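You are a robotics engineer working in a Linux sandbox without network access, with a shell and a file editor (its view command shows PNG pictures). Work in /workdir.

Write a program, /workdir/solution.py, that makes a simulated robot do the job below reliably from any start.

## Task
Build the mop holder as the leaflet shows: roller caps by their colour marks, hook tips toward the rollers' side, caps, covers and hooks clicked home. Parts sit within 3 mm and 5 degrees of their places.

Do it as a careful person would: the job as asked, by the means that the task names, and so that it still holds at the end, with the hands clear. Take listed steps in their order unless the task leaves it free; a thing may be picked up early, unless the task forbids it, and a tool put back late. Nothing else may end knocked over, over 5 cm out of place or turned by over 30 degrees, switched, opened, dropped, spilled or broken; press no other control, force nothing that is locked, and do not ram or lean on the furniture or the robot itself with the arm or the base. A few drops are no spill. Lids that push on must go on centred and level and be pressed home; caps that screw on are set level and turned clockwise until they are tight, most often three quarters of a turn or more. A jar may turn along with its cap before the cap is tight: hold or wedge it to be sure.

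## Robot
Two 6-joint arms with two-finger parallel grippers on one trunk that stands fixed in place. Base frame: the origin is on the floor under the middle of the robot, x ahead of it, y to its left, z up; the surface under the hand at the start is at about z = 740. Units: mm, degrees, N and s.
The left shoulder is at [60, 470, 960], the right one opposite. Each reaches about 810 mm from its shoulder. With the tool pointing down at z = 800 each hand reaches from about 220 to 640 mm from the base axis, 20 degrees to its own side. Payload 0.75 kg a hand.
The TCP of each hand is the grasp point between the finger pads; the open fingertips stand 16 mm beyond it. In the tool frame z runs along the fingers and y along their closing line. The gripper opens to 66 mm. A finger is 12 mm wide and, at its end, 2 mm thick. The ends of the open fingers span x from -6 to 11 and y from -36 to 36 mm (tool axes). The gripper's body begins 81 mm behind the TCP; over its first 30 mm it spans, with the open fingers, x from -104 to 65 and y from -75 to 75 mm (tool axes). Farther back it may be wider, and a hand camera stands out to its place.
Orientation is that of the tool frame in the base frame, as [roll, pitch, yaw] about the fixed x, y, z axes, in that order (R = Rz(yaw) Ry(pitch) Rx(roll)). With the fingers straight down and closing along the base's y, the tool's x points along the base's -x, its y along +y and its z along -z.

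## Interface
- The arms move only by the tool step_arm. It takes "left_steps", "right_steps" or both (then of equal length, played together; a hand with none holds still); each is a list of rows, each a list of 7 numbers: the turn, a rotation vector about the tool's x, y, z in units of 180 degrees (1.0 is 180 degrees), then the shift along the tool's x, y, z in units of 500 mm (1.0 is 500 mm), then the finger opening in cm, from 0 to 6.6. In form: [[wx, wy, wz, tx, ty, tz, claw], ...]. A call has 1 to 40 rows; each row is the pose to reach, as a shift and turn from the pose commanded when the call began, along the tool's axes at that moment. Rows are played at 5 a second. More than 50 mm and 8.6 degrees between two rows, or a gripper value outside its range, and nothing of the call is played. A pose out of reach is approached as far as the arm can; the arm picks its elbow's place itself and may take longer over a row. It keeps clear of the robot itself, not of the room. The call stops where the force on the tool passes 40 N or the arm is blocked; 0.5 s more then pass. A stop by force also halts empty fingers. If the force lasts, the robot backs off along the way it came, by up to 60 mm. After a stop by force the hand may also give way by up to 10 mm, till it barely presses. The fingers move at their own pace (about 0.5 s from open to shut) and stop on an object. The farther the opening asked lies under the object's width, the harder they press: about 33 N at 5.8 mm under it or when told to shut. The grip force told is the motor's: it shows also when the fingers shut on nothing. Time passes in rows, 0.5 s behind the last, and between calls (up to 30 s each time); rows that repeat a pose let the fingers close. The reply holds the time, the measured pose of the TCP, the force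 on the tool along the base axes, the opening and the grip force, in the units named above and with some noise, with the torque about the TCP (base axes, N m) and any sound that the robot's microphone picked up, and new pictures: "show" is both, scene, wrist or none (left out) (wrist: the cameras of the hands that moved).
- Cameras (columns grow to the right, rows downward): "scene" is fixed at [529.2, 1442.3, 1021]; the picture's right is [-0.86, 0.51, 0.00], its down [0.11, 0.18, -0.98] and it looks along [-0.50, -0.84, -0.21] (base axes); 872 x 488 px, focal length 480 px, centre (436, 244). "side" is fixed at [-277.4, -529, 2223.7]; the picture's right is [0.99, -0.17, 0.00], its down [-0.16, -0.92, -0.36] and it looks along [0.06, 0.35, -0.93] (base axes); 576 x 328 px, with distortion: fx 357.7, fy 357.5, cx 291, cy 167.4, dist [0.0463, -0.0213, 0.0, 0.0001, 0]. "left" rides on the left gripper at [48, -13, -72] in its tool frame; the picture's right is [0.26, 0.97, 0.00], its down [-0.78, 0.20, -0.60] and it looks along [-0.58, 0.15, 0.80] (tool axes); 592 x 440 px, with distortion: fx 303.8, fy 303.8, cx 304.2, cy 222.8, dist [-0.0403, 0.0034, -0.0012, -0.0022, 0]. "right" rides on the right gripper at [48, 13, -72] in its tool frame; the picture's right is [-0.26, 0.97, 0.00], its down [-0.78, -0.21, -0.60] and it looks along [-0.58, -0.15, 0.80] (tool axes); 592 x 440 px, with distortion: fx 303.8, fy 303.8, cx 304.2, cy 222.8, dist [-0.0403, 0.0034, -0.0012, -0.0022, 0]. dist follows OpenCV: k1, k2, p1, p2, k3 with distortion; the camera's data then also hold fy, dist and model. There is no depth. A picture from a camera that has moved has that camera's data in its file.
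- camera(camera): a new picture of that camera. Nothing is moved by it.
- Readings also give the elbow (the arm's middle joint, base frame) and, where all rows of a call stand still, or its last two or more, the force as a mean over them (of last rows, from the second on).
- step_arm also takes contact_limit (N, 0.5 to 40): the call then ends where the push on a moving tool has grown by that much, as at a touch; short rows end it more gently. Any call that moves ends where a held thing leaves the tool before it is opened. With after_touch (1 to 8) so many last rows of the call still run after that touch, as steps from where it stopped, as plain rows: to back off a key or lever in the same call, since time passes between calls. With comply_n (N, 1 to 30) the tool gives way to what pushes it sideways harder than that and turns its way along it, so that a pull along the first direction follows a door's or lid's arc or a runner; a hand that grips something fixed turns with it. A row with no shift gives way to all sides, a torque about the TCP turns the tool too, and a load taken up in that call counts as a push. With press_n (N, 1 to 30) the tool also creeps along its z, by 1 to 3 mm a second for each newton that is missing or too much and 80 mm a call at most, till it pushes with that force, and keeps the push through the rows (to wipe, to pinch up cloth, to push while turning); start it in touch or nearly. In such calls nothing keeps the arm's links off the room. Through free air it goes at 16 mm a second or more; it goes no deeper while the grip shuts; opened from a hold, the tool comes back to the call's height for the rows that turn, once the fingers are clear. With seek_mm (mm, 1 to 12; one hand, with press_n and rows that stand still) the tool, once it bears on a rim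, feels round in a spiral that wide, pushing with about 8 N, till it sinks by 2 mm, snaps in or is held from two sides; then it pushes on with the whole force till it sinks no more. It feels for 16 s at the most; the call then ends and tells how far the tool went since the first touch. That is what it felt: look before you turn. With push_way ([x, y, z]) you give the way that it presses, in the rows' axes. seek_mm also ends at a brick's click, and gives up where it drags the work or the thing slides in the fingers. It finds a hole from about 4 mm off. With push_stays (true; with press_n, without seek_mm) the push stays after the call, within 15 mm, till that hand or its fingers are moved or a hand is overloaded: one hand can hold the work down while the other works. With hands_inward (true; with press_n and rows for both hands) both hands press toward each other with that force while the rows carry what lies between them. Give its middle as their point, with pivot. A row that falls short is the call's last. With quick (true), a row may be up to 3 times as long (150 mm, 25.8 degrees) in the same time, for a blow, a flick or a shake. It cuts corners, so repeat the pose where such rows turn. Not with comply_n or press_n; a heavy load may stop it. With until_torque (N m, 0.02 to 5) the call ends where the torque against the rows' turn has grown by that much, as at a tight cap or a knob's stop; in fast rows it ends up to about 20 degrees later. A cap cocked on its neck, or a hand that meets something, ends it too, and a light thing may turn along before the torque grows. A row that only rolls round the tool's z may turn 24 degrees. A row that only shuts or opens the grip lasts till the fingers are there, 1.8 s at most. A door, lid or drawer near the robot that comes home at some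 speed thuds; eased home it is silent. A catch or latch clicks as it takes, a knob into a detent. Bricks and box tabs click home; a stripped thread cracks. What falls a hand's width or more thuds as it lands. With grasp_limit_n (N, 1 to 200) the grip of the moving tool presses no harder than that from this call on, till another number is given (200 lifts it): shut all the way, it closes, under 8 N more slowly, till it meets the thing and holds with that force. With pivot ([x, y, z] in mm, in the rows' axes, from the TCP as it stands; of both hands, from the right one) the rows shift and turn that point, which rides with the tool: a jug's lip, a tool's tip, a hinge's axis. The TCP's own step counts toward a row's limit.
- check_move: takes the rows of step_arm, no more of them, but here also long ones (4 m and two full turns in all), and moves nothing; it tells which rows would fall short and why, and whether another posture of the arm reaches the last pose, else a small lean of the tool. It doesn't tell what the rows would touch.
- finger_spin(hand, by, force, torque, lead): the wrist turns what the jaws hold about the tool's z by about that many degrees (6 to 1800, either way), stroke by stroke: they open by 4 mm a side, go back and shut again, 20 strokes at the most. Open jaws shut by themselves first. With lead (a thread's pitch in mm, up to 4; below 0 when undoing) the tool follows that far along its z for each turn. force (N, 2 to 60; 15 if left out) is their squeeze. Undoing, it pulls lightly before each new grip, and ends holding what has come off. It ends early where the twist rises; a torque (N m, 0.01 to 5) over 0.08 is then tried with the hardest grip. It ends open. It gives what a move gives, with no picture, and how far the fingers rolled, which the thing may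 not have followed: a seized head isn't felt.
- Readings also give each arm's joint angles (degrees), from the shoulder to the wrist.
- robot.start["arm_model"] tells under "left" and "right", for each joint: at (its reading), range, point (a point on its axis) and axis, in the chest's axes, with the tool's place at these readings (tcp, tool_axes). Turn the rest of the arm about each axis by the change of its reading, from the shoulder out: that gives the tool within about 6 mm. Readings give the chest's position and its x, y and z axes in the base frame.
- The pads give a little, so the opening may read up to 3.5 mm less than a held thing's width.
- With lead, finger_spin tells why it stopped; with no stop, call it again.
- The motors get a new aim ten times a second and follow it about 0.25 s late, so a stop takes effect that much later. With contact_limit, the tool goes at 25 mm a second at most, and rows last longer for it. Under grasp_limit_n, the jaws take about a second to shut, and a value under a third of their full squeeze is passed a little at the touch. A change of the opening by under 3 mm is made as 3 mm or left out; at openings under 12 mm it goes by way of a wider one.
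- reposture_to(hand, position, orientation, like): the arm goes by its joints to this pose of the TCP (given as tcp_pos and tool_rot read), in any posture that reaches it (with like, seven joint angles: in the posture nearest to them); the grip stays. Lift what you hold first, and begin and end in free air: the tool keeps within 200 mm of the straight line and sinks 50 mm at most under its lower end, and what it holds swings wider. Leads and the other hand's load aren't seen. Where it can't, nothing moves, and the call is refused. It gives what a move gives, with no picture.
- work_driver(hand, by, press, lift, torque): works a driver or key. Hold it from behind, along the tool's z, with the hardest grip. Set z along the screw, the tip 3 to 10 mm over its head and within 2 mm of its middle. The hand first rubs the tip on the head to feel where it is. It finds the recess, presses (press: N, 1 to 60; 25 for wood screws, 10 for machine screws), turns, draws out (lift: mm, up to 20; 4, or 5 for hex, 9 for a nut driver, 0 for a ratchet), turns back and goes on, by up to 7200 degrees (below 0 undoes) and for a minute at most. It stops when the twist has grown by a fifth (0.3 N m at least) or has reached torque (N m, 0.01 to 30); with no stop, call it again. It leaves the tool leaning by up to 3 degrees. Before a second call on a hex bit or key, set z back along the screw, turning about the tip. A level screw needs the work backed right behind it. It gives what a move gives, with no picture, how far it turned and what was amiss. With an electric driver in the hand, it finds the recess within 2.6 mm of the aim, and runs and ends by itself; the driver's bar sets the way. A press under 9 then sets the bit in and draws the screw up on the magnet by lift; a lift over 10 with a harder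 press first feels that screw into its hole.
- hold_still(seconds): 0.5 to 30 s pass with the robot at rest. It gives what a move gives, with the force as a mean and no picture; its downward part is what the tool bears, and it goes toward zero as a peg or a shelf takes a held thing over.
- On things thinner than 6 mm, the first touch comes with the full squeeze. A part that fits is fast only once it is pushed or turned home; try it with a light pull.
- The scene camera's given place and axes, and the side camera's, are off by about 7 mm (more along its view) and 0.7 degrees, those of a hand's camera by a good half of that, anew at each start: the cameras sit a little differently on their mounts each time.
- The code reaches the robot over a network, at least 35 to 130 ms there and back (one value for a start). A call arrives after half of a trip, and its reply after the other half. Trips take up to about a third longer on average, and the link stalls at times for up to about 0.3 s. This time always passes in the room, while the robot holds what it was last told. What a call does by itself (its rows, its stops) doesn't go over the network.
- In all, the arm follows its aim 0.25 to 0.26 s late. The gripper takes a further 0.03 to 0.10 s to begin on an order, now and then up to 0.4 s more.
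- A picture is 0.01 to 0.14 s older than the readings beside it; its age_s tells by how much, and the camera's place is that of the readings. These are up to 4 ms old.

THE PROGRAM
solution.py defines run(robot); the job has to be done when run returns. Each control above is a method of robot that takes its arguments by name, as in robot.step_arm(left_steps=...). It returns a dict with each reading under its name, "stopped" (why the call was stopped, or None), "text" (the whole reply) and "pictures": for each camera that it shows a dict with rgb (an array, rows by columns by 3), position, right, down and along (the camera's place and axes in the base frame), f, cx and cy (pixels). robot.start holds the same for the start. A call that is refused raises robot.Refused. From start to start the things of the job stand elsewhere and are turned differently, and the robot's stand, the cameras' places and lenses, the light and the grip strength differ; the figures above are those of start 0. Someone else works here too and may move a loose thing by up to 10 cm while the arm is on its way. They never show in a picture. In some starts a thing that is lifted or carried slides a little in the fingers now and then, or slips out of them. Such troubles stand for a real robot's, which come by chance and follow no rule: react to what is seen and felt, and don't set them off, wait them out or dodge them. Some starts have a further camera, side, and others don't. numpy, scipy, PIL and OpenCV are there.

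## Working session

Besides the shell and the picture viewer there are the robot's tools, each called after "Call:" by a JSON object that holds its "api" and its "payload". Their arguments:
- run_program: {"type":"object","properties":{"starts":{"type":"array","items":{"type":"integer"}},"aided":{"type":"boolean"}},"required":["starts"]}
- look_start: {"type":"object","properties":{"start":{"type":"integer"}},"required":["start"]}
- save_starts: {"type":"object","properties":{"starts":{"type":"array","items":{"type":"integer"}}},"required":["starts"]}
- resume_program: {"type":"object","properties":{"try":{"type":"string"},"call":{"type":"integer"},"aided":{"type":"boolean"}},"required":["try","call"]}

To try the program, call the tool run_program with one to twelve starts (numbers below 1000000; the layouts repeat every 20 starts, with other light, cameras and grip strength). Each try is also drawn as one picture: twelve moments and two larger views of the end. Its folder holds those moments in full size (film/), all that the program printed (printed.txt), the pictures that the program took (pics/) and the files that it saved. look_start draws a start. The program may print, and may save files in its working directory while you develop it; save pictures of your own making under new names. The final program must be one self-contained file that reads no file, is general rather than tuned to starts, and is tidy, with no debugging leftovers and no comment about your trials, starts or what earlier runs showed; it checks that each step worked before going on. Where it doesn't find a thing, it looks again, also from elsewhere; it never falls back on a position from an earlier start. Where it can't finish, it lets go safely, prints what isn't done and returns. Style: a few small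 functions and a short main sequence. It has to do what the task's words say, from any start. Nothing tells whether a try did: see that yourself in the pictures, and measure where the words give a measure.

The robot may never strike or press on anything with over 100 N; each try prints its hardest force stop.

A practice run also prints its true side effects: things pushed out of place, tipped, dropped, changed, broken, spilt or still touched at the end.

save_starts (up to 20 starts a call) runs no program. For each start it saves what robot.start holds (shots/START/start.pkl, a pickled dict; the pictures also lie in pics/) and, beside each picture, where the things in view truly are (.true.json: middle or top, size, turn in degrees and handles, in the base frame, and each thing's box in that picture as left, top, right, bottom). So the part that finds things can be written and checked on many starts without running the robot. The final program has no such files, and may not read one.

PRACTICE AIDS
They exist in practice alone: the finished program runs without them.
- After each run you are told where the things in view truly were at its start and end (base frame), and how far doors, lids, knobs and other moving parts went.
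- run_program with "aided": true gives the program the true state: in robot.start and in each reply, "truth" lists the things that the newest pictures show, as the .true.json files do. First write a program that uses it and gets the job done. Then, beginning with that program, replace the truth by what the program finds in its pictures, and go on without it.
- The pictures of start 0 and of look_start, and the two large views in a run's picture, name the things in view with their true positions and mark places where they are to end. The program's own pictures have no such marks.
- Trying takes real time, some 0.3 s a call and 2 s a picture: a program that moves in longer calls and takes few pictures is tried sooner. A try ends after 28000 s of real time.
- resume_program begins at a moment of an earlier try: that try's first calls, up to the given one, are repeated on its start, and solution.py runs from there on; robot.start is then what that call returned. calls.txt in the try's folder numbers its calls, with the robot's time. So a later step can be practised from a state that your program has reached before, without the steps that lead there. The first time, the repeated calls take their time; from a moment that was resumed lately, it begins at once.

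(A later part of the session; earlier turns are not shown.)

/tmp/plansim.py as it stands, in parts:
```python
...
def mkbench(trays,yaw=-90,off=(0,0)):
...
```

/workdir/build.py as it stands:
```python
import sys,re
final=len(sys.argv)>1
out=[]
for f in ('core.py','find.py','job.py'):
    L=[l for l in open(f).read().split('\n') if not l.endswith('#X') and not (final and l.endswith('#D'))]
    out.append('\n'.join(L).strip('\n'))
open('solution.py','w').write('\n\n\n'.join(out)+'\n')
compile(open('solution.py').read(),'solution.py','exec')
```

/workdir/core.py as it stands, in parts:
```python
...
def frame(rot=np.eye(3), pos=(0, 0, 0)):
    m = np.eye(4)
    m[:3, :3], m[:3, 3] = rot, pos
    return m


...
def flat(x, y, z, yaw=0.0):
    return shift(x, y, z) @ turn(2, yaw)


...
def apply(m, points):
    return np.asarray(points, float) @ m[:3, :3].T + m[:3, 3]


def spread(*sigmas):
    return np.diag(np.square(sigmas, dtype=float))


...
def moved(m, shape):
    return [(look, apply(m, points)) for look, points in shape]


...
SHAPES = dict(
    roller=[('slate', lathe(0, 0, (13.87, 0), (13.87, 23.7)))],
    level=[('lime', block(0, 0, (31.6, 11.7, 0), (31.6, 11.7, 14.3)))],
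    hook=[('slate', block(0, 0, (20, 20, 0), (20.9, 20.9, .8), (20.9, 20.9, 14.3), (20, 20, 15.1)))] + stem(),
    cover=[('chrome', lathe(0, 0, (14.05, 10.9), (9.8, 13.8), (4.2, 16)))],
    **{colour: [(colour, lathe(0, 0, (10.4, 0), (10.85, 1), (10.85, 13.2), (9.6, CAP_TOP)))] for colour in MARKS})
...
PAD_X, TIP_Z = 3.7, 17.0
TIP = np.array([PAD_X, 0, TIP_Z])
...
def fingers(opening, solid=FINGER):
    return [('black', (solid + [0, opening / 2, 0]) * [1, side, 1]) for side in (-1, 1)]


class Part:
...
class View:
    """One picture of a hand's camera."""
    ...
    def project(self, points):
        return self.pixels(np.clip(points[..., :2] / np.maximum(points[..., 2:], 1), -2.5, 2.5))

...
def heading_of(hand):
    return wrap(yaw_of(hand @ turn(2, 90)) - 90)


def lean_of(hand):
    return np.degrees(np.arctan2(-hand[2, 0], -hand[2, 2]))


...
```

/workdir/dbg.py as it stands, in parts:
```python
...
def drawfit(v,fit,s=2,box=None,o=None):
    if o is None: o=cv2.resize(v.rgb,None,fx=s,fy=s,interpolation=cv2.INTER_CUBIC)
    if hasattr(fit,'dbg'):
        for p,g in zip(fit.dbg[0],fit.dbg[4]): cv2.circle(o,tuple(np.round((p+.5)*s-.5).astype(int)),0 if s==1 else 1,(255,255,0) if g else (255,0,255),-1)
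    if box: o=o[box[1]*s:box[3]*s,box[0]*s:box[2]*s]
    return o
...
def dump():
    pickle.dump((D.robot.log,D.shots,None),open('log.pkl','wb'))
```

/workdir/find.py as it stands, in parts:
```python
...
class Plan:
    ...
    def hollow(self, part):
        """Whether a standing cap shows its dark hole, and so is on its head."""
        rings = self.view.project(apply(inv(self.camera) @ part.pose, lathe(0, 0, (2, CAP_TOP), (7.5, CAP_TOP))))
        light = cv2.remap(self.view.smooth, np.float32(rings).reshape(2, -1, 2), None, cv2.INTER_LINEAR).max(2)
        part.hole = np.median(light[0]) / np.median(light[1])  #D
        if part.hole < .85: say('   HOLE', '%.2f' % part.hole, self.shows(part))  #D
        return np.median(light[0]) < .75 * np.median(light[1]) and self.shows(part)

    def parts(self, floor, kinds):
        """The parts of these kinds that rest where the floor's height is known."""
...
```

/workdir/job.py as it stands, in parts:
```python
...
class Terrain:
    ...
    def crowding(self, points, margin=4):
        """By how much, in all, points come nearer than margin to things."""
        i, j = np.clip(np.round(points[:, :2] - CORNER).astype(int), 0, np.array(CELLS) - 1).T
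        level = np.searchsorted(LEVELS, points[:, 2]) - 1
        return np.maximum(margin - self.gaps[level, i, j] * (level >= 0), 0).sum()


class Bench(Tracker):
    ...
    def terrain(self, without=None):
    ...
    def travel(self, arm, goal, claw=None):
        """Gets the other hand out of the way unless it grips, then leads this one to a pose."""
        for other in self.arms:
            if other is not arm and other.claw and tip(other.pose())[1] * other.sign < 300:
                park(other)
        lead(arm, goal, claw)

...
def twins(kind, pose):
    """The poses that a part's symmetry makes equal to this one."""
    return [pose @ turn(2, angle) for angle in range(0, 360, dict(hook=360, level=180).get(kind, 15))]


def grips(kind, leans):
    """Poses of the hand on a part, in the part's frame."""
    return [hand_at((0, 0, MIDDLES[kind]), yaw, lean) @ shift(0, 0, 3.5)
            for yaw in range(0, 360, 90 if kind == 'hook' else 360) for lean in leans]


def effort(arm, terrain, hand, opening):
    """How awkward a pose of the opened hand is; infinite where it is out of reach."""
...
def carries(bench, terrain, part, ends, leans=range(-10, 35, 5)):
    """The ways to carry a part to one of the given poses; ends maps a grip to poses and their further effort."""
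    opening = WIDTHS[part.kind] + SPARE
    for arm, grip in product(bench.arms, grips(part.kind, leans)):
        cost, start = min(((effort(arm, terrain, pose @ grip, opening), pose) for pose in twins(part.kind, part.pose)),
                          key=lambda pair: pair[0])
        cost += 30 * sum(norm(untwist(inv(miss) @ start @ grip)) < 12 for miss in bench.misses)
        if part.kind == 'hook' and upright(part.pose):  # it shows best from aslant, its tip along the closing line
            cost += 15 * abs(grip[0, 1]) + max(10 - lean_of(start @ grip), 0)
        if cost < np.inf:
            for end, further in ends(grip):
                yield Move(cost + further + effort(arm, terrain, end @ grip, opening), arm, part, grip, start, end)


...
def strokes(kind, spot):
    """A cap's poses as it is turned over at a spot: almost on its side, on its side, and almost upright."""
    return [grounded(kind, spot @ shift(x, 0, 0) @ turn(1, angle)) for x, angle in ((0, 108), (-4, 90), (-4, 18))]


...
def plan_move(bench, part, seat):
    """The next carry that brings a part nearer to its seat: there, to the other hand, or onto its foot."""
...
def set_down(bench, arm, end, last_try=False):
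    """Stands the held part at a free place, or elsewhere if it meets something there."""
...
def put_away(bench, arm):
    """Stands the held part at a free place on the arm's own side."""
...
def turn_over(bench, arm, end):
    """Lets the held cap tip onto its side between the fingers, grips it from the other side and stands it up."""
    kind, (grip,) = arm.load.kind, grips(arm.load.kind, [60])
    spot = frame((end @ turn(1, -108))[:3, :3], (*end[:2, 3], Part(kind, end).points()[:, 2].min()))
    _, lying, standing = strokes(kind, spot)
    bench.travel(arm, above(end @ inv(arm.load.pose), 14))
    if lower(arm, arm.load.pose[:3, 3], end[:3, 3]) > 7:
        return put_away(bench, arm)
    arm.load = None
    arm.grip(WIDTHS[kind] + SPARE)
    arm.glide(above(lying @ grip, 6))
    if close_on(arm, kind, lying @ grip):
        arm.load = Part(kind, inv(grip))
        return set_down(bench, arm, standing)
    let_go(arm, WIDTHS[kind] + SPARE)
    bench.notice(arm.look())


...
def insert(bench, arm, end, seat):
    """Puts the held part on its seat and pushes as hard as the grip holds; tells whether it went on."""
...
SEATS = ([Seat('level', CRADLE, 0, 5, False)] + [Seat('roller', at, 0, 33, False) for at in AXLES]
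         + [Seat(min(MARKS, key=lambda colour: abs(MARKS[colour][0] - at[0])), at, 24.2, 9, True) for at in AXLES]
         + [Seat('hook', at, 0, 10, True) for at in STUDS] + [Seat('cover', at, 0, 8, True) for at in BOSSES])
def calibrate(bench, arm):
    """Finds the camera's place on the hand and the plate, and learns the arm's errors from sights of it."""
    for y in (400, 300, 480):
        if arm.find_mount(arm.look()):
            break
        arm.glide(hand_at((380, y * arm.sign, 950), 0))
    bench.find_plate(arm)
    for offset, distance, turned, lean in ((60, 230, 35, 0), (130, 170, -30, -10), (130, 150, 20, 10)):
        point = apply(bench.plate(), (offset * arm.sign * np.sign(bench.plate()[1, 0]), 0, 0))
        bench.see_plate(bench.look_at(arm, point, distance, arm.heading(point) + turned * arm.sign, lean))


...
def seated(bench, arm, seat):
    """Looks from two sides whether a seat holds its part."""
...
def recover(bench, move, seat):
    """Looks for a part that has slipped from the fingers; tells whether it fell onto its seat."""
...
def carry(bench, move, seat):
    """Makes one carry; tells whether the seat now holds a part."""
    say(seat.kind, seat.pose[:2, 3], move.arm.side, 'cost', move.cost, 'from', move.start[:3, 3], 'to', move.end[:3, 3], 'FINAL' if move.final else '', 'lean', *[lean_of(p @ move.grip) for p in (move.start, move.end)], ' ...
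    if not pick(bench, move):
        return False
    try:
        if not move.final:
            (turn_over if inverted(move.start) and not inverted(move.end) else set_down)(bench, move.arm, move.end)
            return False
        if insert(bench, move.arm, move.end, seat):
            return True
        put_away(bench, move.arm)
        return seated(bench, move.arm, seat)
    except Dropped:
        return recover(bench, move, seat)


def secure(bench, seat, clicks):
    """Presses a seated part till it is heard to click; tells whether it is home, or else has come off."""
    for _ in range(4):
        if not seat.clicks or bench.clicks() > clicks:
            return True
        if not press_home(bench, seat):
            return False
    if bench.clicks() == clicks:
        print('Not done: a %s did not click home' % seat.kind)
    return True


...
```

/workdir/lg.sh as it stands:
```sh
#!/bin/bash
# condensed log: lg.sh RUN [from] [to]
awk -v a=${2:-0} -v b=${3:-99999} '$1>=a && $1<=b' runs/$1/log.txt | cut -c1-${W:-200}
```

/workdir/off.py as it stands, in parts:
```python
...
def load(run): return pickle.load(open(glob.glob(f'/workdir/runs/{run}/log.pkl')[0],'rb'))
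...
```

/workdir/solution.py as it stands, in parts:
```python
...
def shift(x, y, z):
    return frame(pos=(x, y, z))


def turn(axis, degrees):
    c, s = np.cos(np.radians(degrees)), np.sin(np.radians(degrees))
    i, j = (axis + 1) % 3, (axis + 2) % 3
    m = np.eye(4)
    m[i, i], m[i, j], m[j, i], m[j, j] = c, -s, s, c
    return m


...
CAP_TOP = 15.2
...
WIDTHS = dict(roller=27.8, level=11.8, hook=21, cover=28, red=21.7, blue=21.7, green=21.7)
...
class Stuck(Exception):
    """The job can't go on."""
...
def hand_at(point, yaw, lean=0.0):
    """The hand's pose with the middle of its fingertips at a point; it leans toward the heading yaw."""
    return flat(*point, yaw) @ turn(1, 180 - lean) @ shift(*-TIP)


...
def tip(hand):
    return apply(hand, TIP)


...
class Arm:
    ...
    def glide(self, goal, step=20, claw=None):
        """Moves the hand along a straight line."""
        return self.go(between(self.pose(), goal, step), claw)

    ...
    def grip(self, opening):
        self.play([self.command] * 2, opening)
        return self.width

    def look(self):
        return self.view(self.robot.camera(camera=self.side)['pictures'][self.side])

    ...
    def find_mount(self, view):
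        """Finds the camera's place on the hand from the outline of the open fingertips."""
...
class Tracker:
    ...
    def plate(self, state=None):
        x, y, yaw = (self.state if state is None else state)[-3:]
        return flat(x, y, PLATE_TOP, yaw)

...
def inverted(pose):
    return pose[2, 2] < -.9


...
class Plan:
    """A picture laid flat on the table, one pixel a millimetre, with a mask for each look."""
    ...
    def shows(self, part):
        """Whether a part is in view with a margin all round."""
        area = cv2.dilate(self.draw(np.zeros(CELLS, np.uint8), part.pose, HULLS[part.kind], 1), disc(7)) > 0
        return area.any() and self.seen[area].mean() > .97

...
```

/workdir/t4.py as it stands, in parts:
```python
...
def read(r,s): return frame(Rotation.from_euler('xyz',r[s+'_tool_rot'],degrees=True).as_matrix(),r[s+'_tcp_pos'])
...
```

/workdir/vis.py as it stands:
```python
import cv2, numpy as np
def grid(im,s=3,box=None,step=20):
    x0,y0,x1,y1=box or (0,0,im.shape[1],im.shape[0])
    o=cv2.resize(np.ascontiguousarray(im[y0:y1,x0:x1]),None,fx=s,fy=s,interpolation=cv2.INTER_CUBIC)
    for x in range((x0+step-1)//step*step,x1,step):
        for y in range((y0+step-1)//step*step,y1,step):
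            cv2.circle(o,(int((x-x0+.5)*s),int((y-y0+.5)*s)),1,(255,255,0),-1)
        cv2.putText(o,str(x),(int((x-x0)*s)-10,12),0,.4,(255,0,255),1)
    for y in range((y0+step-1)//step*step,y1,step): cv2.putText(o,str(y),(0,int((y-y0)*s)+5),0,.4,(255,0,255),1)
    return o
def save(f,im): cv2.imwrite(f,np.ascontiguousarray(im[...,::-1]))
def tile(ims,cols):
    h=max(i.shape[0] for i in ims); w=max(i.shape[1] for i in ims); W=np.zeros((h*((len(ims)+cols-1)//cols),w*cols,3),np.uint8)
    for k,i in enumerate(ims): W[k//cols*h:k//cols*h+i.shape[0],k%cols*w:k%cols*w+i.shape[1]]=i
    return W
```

View /workdir/v/a.png

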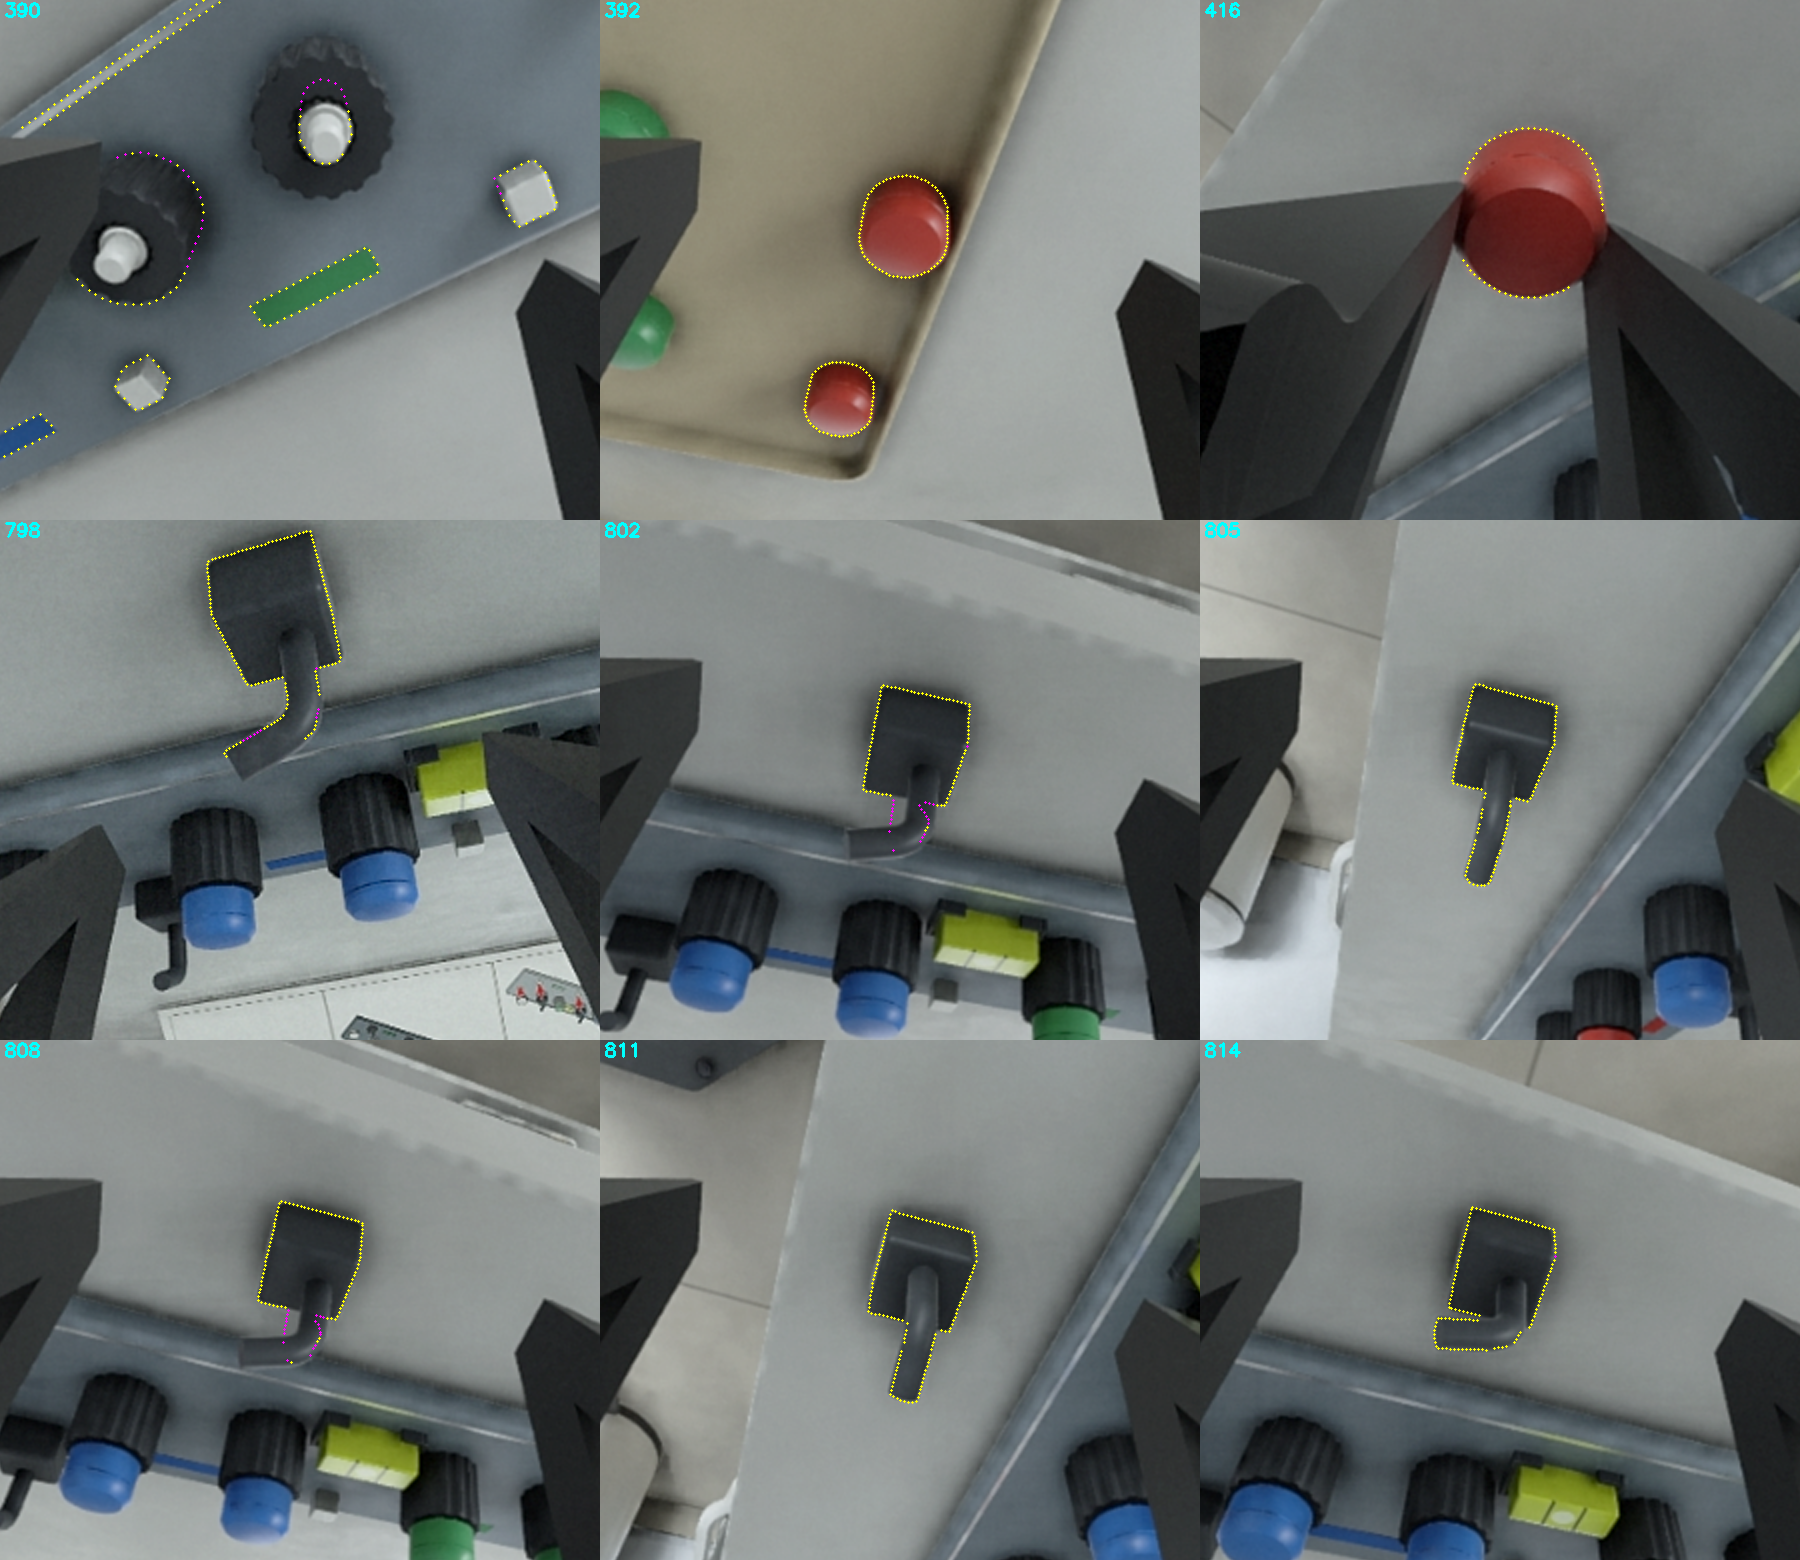

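```bash
cd /workdir && python3 - <<'E'
s=open('job.py').read()
a='''    for arm, grip in product(bench.arms, grips(part.kind, leans)):
        cost, start = min(((effort(arm, terrain, pose @ grip, opening), pose) for pose in twins(part.kind, part.pose)),
                          key=lambda pair: pair[0])
'''
b='''    for arm, grip in product(bench.arms, grips(part.kind, leans)):
        cost, start = min(((effort(arm, terrain, pose @ grip, opening) + 25 * terrain.parts(pose @ grip, opening), pose)
                           for pose in twins(part.kind, part.pose)), key=lambda pair: pair[0])
'''
assert a in s
s=s.replace(a,b.replace('terrain.parts(','terrain.splits('))
a='''        return np.maximum(margin - self.gaps[level, i, j] * (level >= 0), 0).sum()
'''
b=a+'''
    def splits(self, hand, opening):
        """Whether something, such as a tray's wall, stands between the fingertips."""
        return self.crowding(apply(hand, TIP + np.linspace((0, -opening / 2, 0), (0, opening / 2, 0), 15)), .5) > 0
'''
assert a in s
s=s.replace(a,b)
open('job.py','w').write(s)
s=open('find.py').read()
s=s.replace("        part.hole = np.median(light[0]) / np.median(light[1])  #D","        part.hole = (np.median(light[0]) + .01) / (np.median(light[1]) + .01)  #D")
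open('find.py','w').write(s)
E
python3 build.py; grep -h " mount " runs/03[0-5]*/log.txt | awk '{print $4}' | sort | head -12 | tr '\n' ' '; grep " mount 0.[0-8]" runs/03[0-5]*/log.txt; python3 - <<'E'
import sys; sys.path.insert(0,'/tmp')
from plansim import *
for tr,P,yawp in ((dict(left=flat(493,338.5,740),right=flat(494.5,-375.2,740)),[(524.7,412.1),(596.5,408.2)],90),(dict(left=flat(488.1,371.8,740),right=flat(496,-327.7,740)),[(572.7,444.2),(584.4,443),(625,441),(350,441)],-90)):
    b=mkbench(tr,yawp)
    for s in SEATS[:7]: b.placed+=moved(s.pose,SHAPES[s.kind])
    for p in P:
        part=Part('red',flat(*p,744)); b.loose=[part]; t=time.time(); m=plan_move(b,part,SEATS[8])
        print(p,m.arm.side,'%.0f'%m.cost,m.final,[int(lean_of(x@m.grip)) for x in (m.start,m.end)],[int(heading_of(x@m.grip)) for x in (m.start,m.end)],'%.1fs'%(time.time()-t))
E
python3 /tmp/plansim.py 5 40 | tail -12
```

```text
0.50 0.71 0.74 0.77 0.77 0.78 0.78 0.78 0.79 0.79 0.82 0.82 runs/031_start204/log.txt:  13 left mount 0.78 [ 48.7 -17.7 -79.5]
runs/031_start205/log.txt:  13 left mount 0.85 [ 46.9  -8.5 -72.1]
runs/031_start209/log.txt:  13 left mount 0.89 [ 47.3 -16.5 -73.3]
runs/031_start213/log.txt:  13 left mount 0.82 [ 44.9 -11.6 -72.7]
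runs/031_start215/log.txt:  13 left mount 0.82 [ 48.  -12.5 -75.2]
runs/032_start302/log.txt:  13 left mount 0.77 [ 50.5 -14.3 -74.2]
runs/032_start305/log.txt:  13 left mount 0.78 [ 49.7 -10.1 -73.8]
runs/032_start310/log.txt:  13 left mount 0.83 [ 47.9 -12.5 -67.6]
runs/032_start311/log.txt:  13 left mount 0.85 [ 49.6  -7.7 -67.2]
runs/032_start313/log.txt:  13 left mount 0.79 [ 47.3  -9.6 -69.9]
runs/032_start317/log.txt:  13 left mount 0.79 [ 51.9 -14.  -76. ]
runs/033_start441/log.txt:  13 left mount 0.89 [ 44.2 -14.4 -69.2]
runs/033_start464/log.txt:  13 left mount 0.71 [ 45.   -8.8 -70.4]
runs/033_start464/log.txt:  15 left mount 0.89 [ 44.9  -8.8 -70.4]
runs/033_start594/log.txt:  13 left mount 0.74 [ 49.1 -16.5 -69.2]
runs/033_start615/log.txt:  13 left mount 0.82 [ 49.4  -9.  -73.6]
runs/033_start636/log.txt:  13 left mount 0.77 [ 50.5 -13.6 -72.8]
runs/033_start657/log.txt:  13 left mount 0.50 [ 49.7 -15.2 -80.8]
runs/035_start934/log.txt:  13 left mount 0.78 [ 39.6 -12.2 -66.4]
(524.7, 412.1) left 34 False [5, 5] [90, -59] 0.5s
(596.5, 408.2) left 26 False [9, 9] [-90, -59] 0.4s
(572.7, 444.2) left 8 True [0, 0] [-90, -44] 0.2s
(584.4, 443) left 5 True [0, 0] [-90, -44] 0.2s
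(625, 441) left 50 True [20, 20] [-75, -44] 0.4s
(350, 441) left 32 True [0, 0] [-90, -44] 0.5s
FAIL hook lying [ 685. -319.] tray [191.  54.] plate [422. -27.  90.] seat [ 450. -199.]
         NONE
bad 1 [ 0 21 18  1]
```

```bash
cd /workdir && grep " mount " runs/033_start{594,657}/log.txt; python3 - <<'E'
import cv2,glob,json,numpy as np
from core import *
from dbg import *
ims=[]
for run in ('035_start934','031_start204','033_start657'):
    for f in sorted(glob.glob(f'runs/{run}/pics/0[01]*_left.png'))[1:2]:
        J=json.load(open(f[:-3]+'json')); J['rgb']=cv2.imread(f)[...,::-1].copy(); v=View(J)
        r=np.array([.26,.97,0]); al=np.array([-.58,.15,.8]); al/=norm(al); r-=al*(r@al); r/=norm(r)
        hand=inv(frame(np.c_[r,np.cross(al,r),al],(48,-13,-72)))
        far=np.ones(v.hidden.shape,np.uint8)
        for p in v.project(apply(hand,[(PAD_X,y*33,TIP_Z) for y in (-1,1)])): cv2.circle(far,tuple(p.astype(int)),120,0,-1)
        fit=v.fit(hand,fingers(66),spread(5,5,5,.15,.15,.15),(36,36,28,20,14,9,6,4,3,2),far>0,3)
        print(f,fit.share,inv(fit.pose)[:3,3]); ims.append(drawfit(v,fit,1))
save('v/a.png',np.hstack(ims))
E
```

```text
runs/033_start594/log.txt:   3 right mount 1.00 [ 43.8   9.1 -69.4]
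runs/033_start594/log.txt:  13 left mount 0.74 [ 49.1 -16.5 -69.2]
runs/033_start594/log.txt:  15 left mount 0.95 [ 49.1 -16.5 -69.3]
runs/033_start657/log.txt:   3 right mount 1.00 [ 52.3  13.2 -75.1]
runs/033_start657/log.txt:  13 left mount 0.50 [ 49.7 -15.2 -80.8]
runs/033_start657/log.txt:  15 left mount 0.94 [ 42.1  -7.4 -61.4]
runs/035_start934/pics/015_left.png 0.7657142857142857 [ 39.8 -12.  -66.4]
runs/031_start204/pics/015_left.png 0.7814207650273224 [ 49.  -17.6 -79.6]
runs/033_start657/pics/015_left.png 0.4146341463414634 [ 53.  -18.3 -88.5]
```

View /workdir/v/a.png

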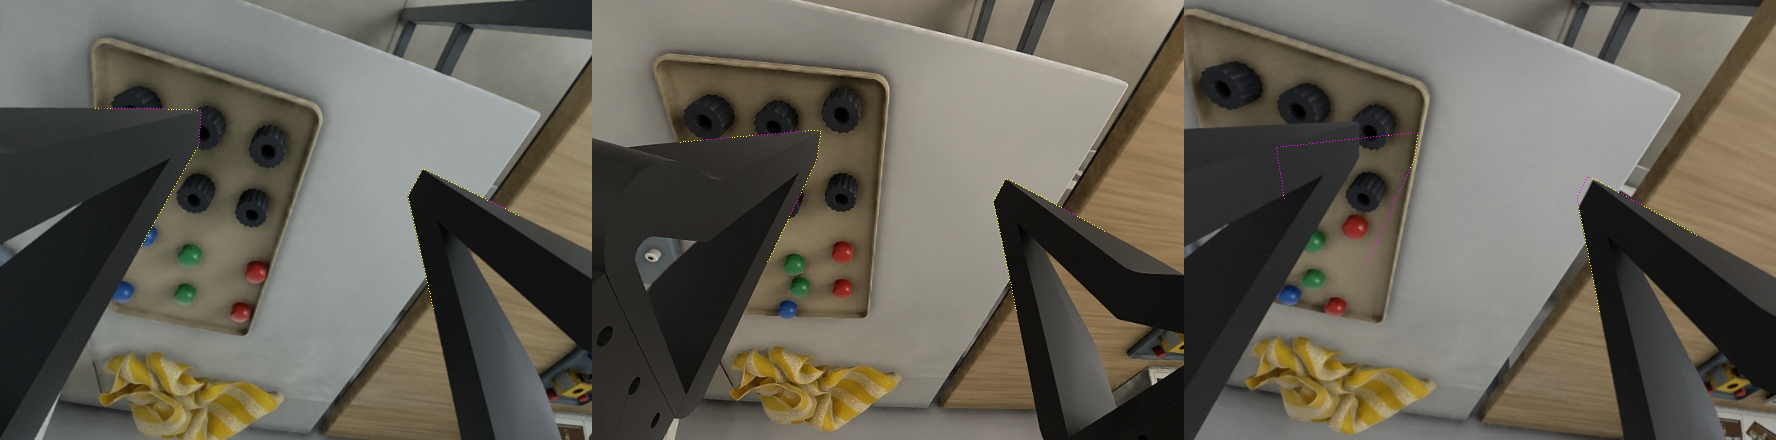

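```bash
cd /workdir && python3 - <<'E'
s=open('job.py').read()
a='''    for y in (400, 300, 480):
        if arm.find_mount(arm.look()):
            break
        arm.glide(hand_at((380, y * arm.sign, 950), 0))
'''
b='''    for y in (400, 300, 480, 350):
        if arm.find_mount(arm.look()):
            break
        arm.glide(hand_at((380, y * arm.sign, 950), 0))
    else:
        raise Stuck("a hand's camera could not make out its fingers")
'''
assert a in s
open('job.py','w').write(s.replace(a,b))
E
cat > /tmp/flip.py <<'E'


# ---- test only: puts caps on their heads, or lets them go, on purpose
import random
SEATS[:] = SEATS[7:13]
_hollow, _mount, _turn, _pick = Plan.hollow, mount, turn_over, pick
_state = dict(lie=False, drop=0)
Plan.hollow = lambda self, part: (_state['lie'] and self.shows(part)) or _hollow(self, part)
def turn_over(bench, arm, end):
    say('TURN', 'fake' if _state['lie'] else 'real')
    lied, _state['lie'] = _state['lie'], False
    if lied:
        for part in bench.loose:
            if inverted(part.pose): part.pose = part.pose @ shift(0, 0, CAP_TOP) @ turn(1, 180)
    _turn(bench, arm, end)
    if lied:
        _state['only'] = bench.loose[:]
def pick(bench, move):
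    ok = _pick(bench, move)
    if ok and _state['drop']:
        _state['drop'] = 0
        arm = move.arm
        bench.travel(arm, hand_at((random.uniform(400, 480), random.uniform(230, 330) + bench.plate()[1, 3], 815), random.uniform(-60, 30), random.uniform(25, 42)))
        say('INJECT', tip(arm.pose()))
        load, arm.load = arm.load, None
        arm.grip(WIDTHS[load.kind] + 5); arm.grip(0); arm.load = load
    return ok
def mount(bench, seat):
    n = SEATS.index(seat)
    if n % 2:
        if n == 3: _state['drop'] = 1
        else:
            _state['lie'] = True
            for part in bench.loose:
                if part.kind == seat.kind: part.pose = part.pose @ shift(0, 0, CAP_TOP) @ turn(1, 180)
    elif n: _state['drop'] = 1
    try:
        _mount(bench, seat)
    except Stuck as e:
        say('STUCK', e); print('stuck', e)
    dump()
E
python3 build.py; cat /tmp/flip.py >> solution.py
```

```text
(no output)
```

Call:
{"api": "run_program", "payload": {"starts": [934,702,859], "aided": false}}

```text
start 934: the program ran to its end; ended at 1023 s after 735 calls; force stops 0; side effects: none; picture: runs/036_start934/film.png
truly, at the start (base frame, mm): mop holder plate middle [506.0, -24.0, 763.0], turned 51.0 degrees; rubber roller middle [388.0, 390.0, 756.0], turned 90.0 degrees; rubber roller middle [387.0, 340.0, 756.0], turned 90.0 degrees; rubber roller middle [387.0, 290.0, 756.0], turned 90.0 degrees; rubber roller middle [448.0, 390.0, 756.0], turned 90.0 degrees; rubber roller middle [447.0, 340.0, 756.0], turned 90.0 degrees; rubber roller middle [427.0, 225.0, 752.0], turned -39.0 degrees; spirit level middle [595.0, -347.0, 751.0], turned 22.0 degrees; red roller cap middle [600.0, 405.0, 752.0], turned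 -60.0 degrees; red roller cap middle [530.0, 409.0, 752.0], turned 57.0 degrees; blue roller cap middle [605.0, 270.0, 752.0], turned 68.0 degrees; blue roller cap middle [513.0, 293.0, 752.0], turned -143.0 degrees; green roller cap middle [587.0, 339.0, 752.0], turned 90.0 degrees; green roller cap middle [527.0, 339.0, 752.0], turned 90.0 degrees; cloth hook middle [416.0, -357.0, 755.0], turned -55.0 degrees; cloth hook middle [398.0, -413.0, 755.0], turned 144.0 degrees
truly, at the end (base frame, mm): mop holder plate middle [426.0, -15.0, 763.0], turned 89.0 degrees; rubber roller middle [396.0, 388.0, 756.0], turned 88.0 degrees; rubber roller middle [388.0, 343.0, 756.0], turned 90.0 degrees; rubber roller middle [393.0, 288.0, 756.0], turned 89.0 degrees; rubber roller middle [456.0, 386.0, 756.0], turned 88.0 degrees; rubber roller middle [470.0, 339.0, 756.0], turned 82.0 degrees; rubber roller middle [427.0, 225.0, 752.0], turned -38.0 degrees; spirit level middle [597.0, -346.0, 751.0], turned 22.0 degrees; red roller cap middle [413.0, -105.0, 784.0], turned 68.0 degrees; red roller cap middle [412.0, -155.0, 784.0], turned -109.0 degrees; blue roller cap middle [414.0, -40.0, 784.0], turned 83.0 degrees; blue roller cap middle [414.0, 10.0, 784.0], turned 125.0 degrees; green roller cap middle [415.0, 75.0, 784.0], turned 59.0 degrees; green roller cap middle [415.0, 125.0, 784.0], turned 136.0 degrees; cloth hook middle [389.0, -370.0, 755.0], turned -79.0 degrees; cloth hook middle [399.0, -413.0, 755.0], turned 145.0 degrees

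start 702: the program ran to its end; ended at 848 s after 659 calls; force stops 0; side effects: none; picture: runs/036_start702/film.png
truly, at the start (base frame, mm): mop holder plate middle [475.0, -92.0, 763.0], turned -78.0 degrees; rubber roller middle [316.0, 311.0, 756.0], turned -2.0 degrees; rubber roller middle [339.0, 267.0, 756.0], turned 96.0 degrees; rubber roller middle [323.0, 199.0, 756.0], turned 37.0 degrees; rubber roller middle [393.0, 323.0, 756.0], turned 96.0 degrees; rubber roller middle [398.0, 273.0, 756.0], turned 96.0 degrees; rubber roller middle [404.0, 224.0, 756.0], turned 96.0 degrees; spirit level middle [535.0, -502.0, 751.0], turned -94.0 degrees; red roller cap middle [550.0, 323.0, 752.0], turned -148.0 degrees; red roller cap middle [472.0, 332.0, 752.0], turned 96.0 degrees; blue roller cap middle [543.0, 239.0, 752.0], turned 96.0 degrees; blue roller cap middle [441.0, 243.0, 752.0], turned -2.0 degrees; green roller cap middle [580.0, 277.0, 752.0], turned 97.0 degrees; green roller cap middle [478.0, 282.0, 752.0], turned 96.0 degrees; cloth hook middle [340.0, -396.0, 755.0], turned 21.0 degrees; cloth hook middle [350.0, -453.0, 755.0], turned -149.0 degrees
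truly, at the end (base frame, mm): mop holder plate middle [383.0, -80.0, 763.0], turned -91.0 degrees; rubber roller middle [307.0, 307.0, 756.0], turned -1.0 degrees; rubber roller middle [331.0, 263.0, 756.0], turned 97.0 degrees; rubber roller middle [317.0, 195.0, 756.0], turned 38.0 degrees; rubber roller middle [381.0, 321.0, 756.0], turned 93.0 degrees; rubber roller middle [390.0, 271.0, 756.0], turned 97.0 degrees; rubber roller middle [397.0, 221.0, 756.0], turned 97.0 degrees; spirit level middle [535.0, -502.0, 751.0], turned -94.0 degrees; red roller cap middle [398.0, 60.0, 784.0], turned -180.0 degrees; red roller cap middle [397.0, 10.0, 784.0], turned -16.0 degrees; blue roller cap middle [394.0, -105.0, 784.0], turned -56.0 degrees; blue roller cap middle [395.0, -55.0, 784.0], turned -79.0 degrees; green roller cap middle [393.0, -170.0, 784.0], turned 36.0 degrees; green roller cap middle [392.0, -220.0, 784.0], turned -42.0 degrees; cloth hook middle [340.0, -396.0, 755.0], turned 21.0 degrees; cloth hook middle [350.0, -453.0, 755.0], turned -149.0 degrees

start 859: the program ran to its end; ended at 763 s after 548 calls; force stops 0; side effects: none; picture: runs/036_start859/film.png
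truly, at the start (base frame, mm): mop holder plate middle [507.0, -28.0, 763.0], turned -87.0 degrees; rubber roller middle [290.0, 375.0, 756.0], turned 90.0 degrees; rubber roller middle [290.0, 325.0, 756.0], turned 90.0 degrees; rubber roller middle [290.0, 275.0, 756.0], turned 90.0 degrees; rubber roller middle [350.0, 375.0, 756.0], turned 90.0 degrees; rubber roller middle [350.0, 325.0, 756.0], turned 90.0 degrees; rubber roller middle [327.0, 224.0, 752.0], turned -85.0 degrees; spirit level middle [345.0, -444.0, 751.0], turned 159.0 degrees; red roller cap middle [514.0, 365.0, 752.0], turned -136.0 degrees; red roller cap middle [440.0, 396.0, 752.0], turned -25.0 degrees; blue roller cap middle [521.0, 259.0, 752.0], turned 93.0 degrees; blue roller cap middle [430.0, 275.0, 752.0], turned 90.0 degrees; green roller cap middle [531.0, 312.0, 752.0], turned -157.0 degrees; green roller cap middle [403.0, 331.0, 752.0], turned 21.0 degrees; cloth hook middle [286.0, -303.0, 755.0], turned 19.0 degrees; cloth hook middle [296.0, -415.0, 766.0], turned -100.0 degrees
truly, at the end (base frame, mm): mop holder plate middle [370.0, -24.0, 763.0], turned -88.0 degrees; rubber roller middle [293.0, 373.0, 756.0], turned 90.0 degrees; rubber roller middle [293.0, 323.0, 756.0], turned 90.0 degrees; rubber roller middle [293.0, 273.0, 756.0], turned 90.0 degrees; rubber roller middle [353.0, 373.0, 756.0], turned 90.0 degrees; rubber roller middle [353.0, 323.0, 756.0], turned 90.0 degrees; rubber roller middle [327.0, 223.0, 752.0], turned -85.0 degrees; spirit level middle [345.0, -444.0, 751.0], turned 159.0 degrees; red roller cap middle [378.0, 116.0, 784.0], turned -179.0 degrees; red roller cap middle [379.0, 66.0, 784.0], turned -158.0 degrees; blue roller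 cap middle [381.0, 1.0, 784.0], turned 126.0 degrees; blue roller cap middle [383.0, -49.0, 784.0], turned 74.0 degrees; green roller cap middle [385.0, -114.0, 784.0], turned 116.0 degrees; green roller cap middle [386.0, -164.0, 784.0], turned -163.0 degrees; cloth hook middle [286.0, -303.0, 755.0], turned 19.0 degrees; cloth hook middle [296.0, -415.0, 766.0], turned -100.0 degrees
```

```bash
cd /workdir && for s in 934 702 859; do echo == $s; grep -v "lower\|push\| plate \|in hand\|wiggle\|excess -\?[01]\.\|pick \[.*\] $\|heard snap" runs/036_start$s/log.txt | sed -n '16,$p' | awk '/sees/{s=$0; gsub(/ (ro|st|ho|co|le)_?\([-0-9,]*\)[0-9\/?]*/,"",s); print s; next}{print}' | sed 's/ lean.*//' | cut -c1-120 | grep -v "sees *$" | head -130 | grep "TURN\|HOLE\|INJECT\|DROPPED\|RESULT\|MISSED\|BLOCKED\|no move\|not there\|down\|STUCK" | awk '{printf "%s | ", $0}' | sed 's/  */ /g'; echo; done
```

```text
== 934
 104 down -3.5 | 140 RESULT red ok | 148 TURN fake | 161 down 12.6 | 165 no move for red | 168 no move for red | 170 no move for red | 172 no move for red | 174 no move for red | 176 no move for red | 178 no move for red | 180 no move for red | 182 no move for red | 184 no move for red | 186 no move for red | 188 no move for red | 190 no move for red | 192 no move for red | 194 no move for red | 196 no move for red | 198 no move for red | 207 MISSED | 235 down -1.7 | 243 not there | 243 no move for red | 247 no move for red | 249 no move for red | 251 no move for red | 253 no move for red | 255 no move for red | 257 no move for red | 259 no move for red | 261 no move for red | 286 BLOCKED | 305 BLOCKED | 327 BLOCKED | 337 DROPPED [ 427.9 -341.3 746.9] | 356 not there | 371 down 0.5 | 410 RESULT red ok | 420 INJECT [431.4 227.2 818.2] | 423 DROPPED [417.3 -42.2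 800. ] | 468 RESULT blue ok | 477 INJECT [457.6 286.5 811.9] | 480 DROPPED [346.9 16. 815.2] | 510 down -1.9 | 551 RESULT blue ok | 561 INJECT [456.6 231.6 813.2] | 564 DROPPED [456.2 230.5 819.3] | 615 RESULT green ok | 617 not there | 636 down 5.9 | 649 TURN fake | 691 down -3.7 | 
== 702
 138 RESULT red ok | 147 TURN fake | 174 down -1.7 | 178 no move for red | 181 no move for red | 183 no move for red | 185 no move for red | 189 HOLE 0.29 True | 189 not there | 192 HOLE 0.09 True | 198 TURN real | 224 down 0.2 | 228 no move for red | 231 no move for red | 233 no move for red | 269 RESULT red ok | 277 INJECT [407.5 160.8 815.6] | 280 DROPPED [392.6 -52.3 801.9] | 292 HOLE 0.15 True | 294 HOLE 0.25 False | 296 HOLE 0.39 True | 350 RESULT blue ok | 353 HOLE 0.09 True | 360 INJECT [465.3 222.1 813.7] | 362 TURN real | 363 DROPPED [420.5 322.9 768.7] | 371 HOLE 0.32 True | 373 HOLE 0.26 True | 377 HOLE 0.08 True | 383 TURN real | 410 down -1.4 | 435 down -2.2 | 473 RESULT blue ok | 482 INJECT [452.9 193.9 813.9] | 485 DROPPED [286.1 0.4 758.5] | 493 HOLE 0.19 True | 495 HOLE 0.07 True | 515 down -2.1 | 553 RESULT green ok | 556 not there | 562 TURN fake | 587 down -1.1 | 616 down -2.4 | 655 RESULT green ok | 
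== 859
 117 RESULT red ok | 124 TURN fake | 153 down -5.3 | 157 HOLE 0.77 True | 160 HOLE 0.23 True | 160 not there | 163 HOLE 0.07 True | 166 TURN real | 191 down -0.9 | 224 RESULT red ok | 231 INJECT [408.6 238.1 815.5] | 234 DROPPED [381.6 -1.4 803.5] | 277 RESULT blue ok | 287 INJECT [403.4 257.7 814.1] | 290 DROPPED [280.3 -1.6 763.1] | 330 RESULT blue ok | 340 INJECT [449.4 263.9 816.4] | 343 DROPPED [284.4 -1.9 759.2] | 371 down -0.6 | 407 RESULT green ok | 415 TURN fake | 443 down -1.8 | 447 HOLE 0.70 True | 450 HOLE 0.05 True | 457 TURN real | 483 down -1.8 | 504 down -0.4 | 544 RESULT green ok | 
```

```bash
cd /workdir && ./lg.sh 036_start934 235 372 | grep -v "lower\|push\| plate \|wiggle" | cut -c1-150 | grep -v "no move\|sees *$"; python3 off.py 036_start934 z 239 243 263-290 337-360 036_start702 178 189 228
```

```text
 235    down -1.7
 239    sees re(339,1)66/89
 239 red [-90.  12.] right cost 0.4 from [339.2   1.6 739.9] to [ 419.8 -110.3  776.2] FINAL lean 10.0 10.0 yaw 60.0 45.6
 243    sees st(337,-1)0/0?
 243    not there
 247    sees bl(612,270)99/94 bl(520,293)99/98 gr(594,339)99/97 gr(534,339)91/96
 249    sees bl(612,269)99/94 bl(519,292)99/70? gr(534,339)99/97 gr(594,338)99/97
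 251    sees bl(520,293)99/92 bl(612,270)99/89 gr(594,339)99/90 gr(534,339)99/96
 261    sees bl(519,294)99/89 gr(532,340)82/88 st(585,332)0/0?
 263    sees re(338,0)51/75
 263 red [-90.  12.] right cost 6.2 from [338.3   0.8 739.9] to [ 419.8 -110.3  776.2] FINAL lean -10.0 -10.0 yaw -180.0 120.6
 266    sees re(338,0)54/85
 269    pick [0.2 0.8 1. ] 
 270    excess 1.7
 273    in hand 29 0.63 0.62 0.47 0.20 [ 0.2 -0.1 -0.  -0.  -0.  -0. ] 
 286    BLOCKED
 289    in hand 29 0.64 0.60 0.41 0.27 [-0. -0.  0. -0. -0. -0.] 
 305    BLOCKED
 308    in hand 28 0.61 0.60 0.43 0.22 [-0.1 -0.2 -0.  -0.  -0.   0. ] 
 327    BLOCKED
 331    in hand 22 0.49 0.47 0.51 0.40 [-0.  -0.1 -0.  -0.   0.   0. ] 
 337 DROPPED [ 427.9 -341.3  746.9]
 346    SEATED? 0 0.00
 348    SEATED? 0 0.00
 350    sees re_(424,-343)91/98
 352    sees re(426,-348)93/98
 354 red [-90.  12.] right cost 0.2 from [ 427.  -348.1  743.7] to [ 417.2 -106.4  776.2] FINAL lean 0.0 0.0 yaw 15.0 44.9
 356    sees re_(425,-343)94/98
 356    not there
 356 red [-90.  12.] right cost 38.9 from [ 427.2 -351.3  754.5] to [ 430.  -341.   747.2]  lean -30.0 42.0 yaw 104.6 150.0
 358    sees re_(425,-343)94/97
 360    pick [ 0.1 -0.1  0.7] 
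 361    excess 0.0
 364    in hand 37 0.90 0.90 0.02 0.02 [ 0.7 -0.1  0.2 -0.  -0.   0. ] 
 371    down 0.5
```

View /workdir/v/a.png

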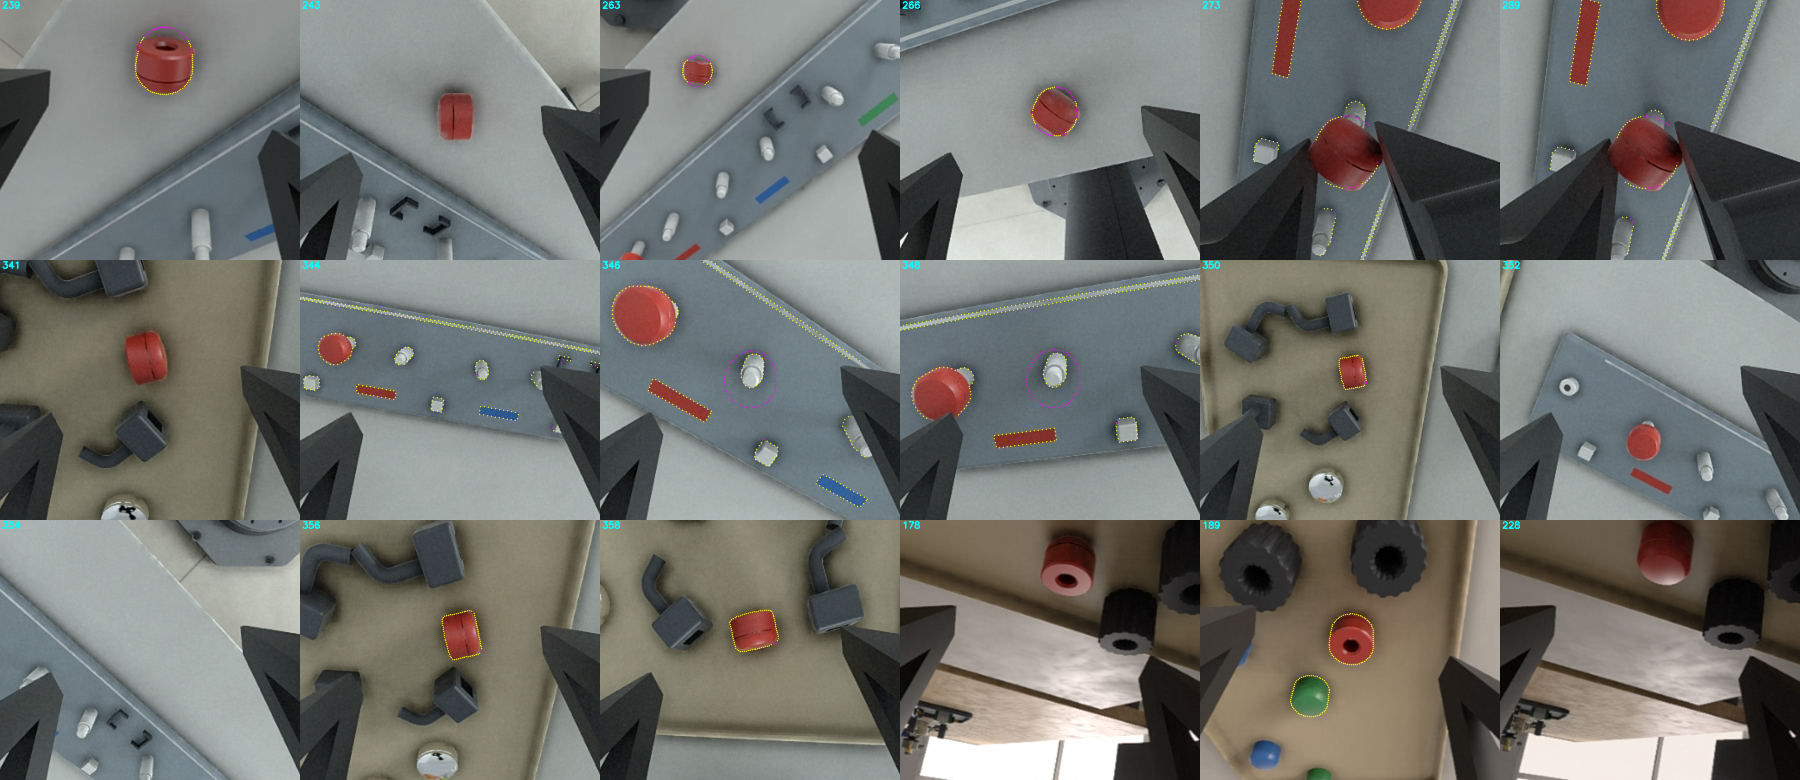

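```bash
cd /workdir && python3 - <<'E'
s=open('job.py').read()
a=s[s.index("        if not move.final:\n            (turn_over"):s.index("def secure(")]
b='''        if inverted(move.start) and not inverted(move.end):
            turn_over(bench, move.arm, move.end)
        elif not move.final:
            set_down(bench, move.arm, move.end)
        elif insert(bench, move.arm, move.end, seat):
            return True
        else:
            bench.fallen.add(seat.kind)
            put_away(bench, move.arm)
            return seated(bench, move.arm, seat)
    except Dropped:
        return recover(bench, move, seat)
    return False


'''
s=s.replace(a,b)
a='''    _, lying, standing = strokes(kind, spot)
'''
b=a+'''    bench.fallen.add(kind)
'''
assert a in s
s=s.replace(a,b)
open('job.py','w').write(s)
E
python3 build.py final; python3 /tmp/lint.py; python3 build.py; for f in core find job; do cp $f.py bak/${f}_037.py; done
```

```text
long parts 23
wide 952 121
1445 lines
```

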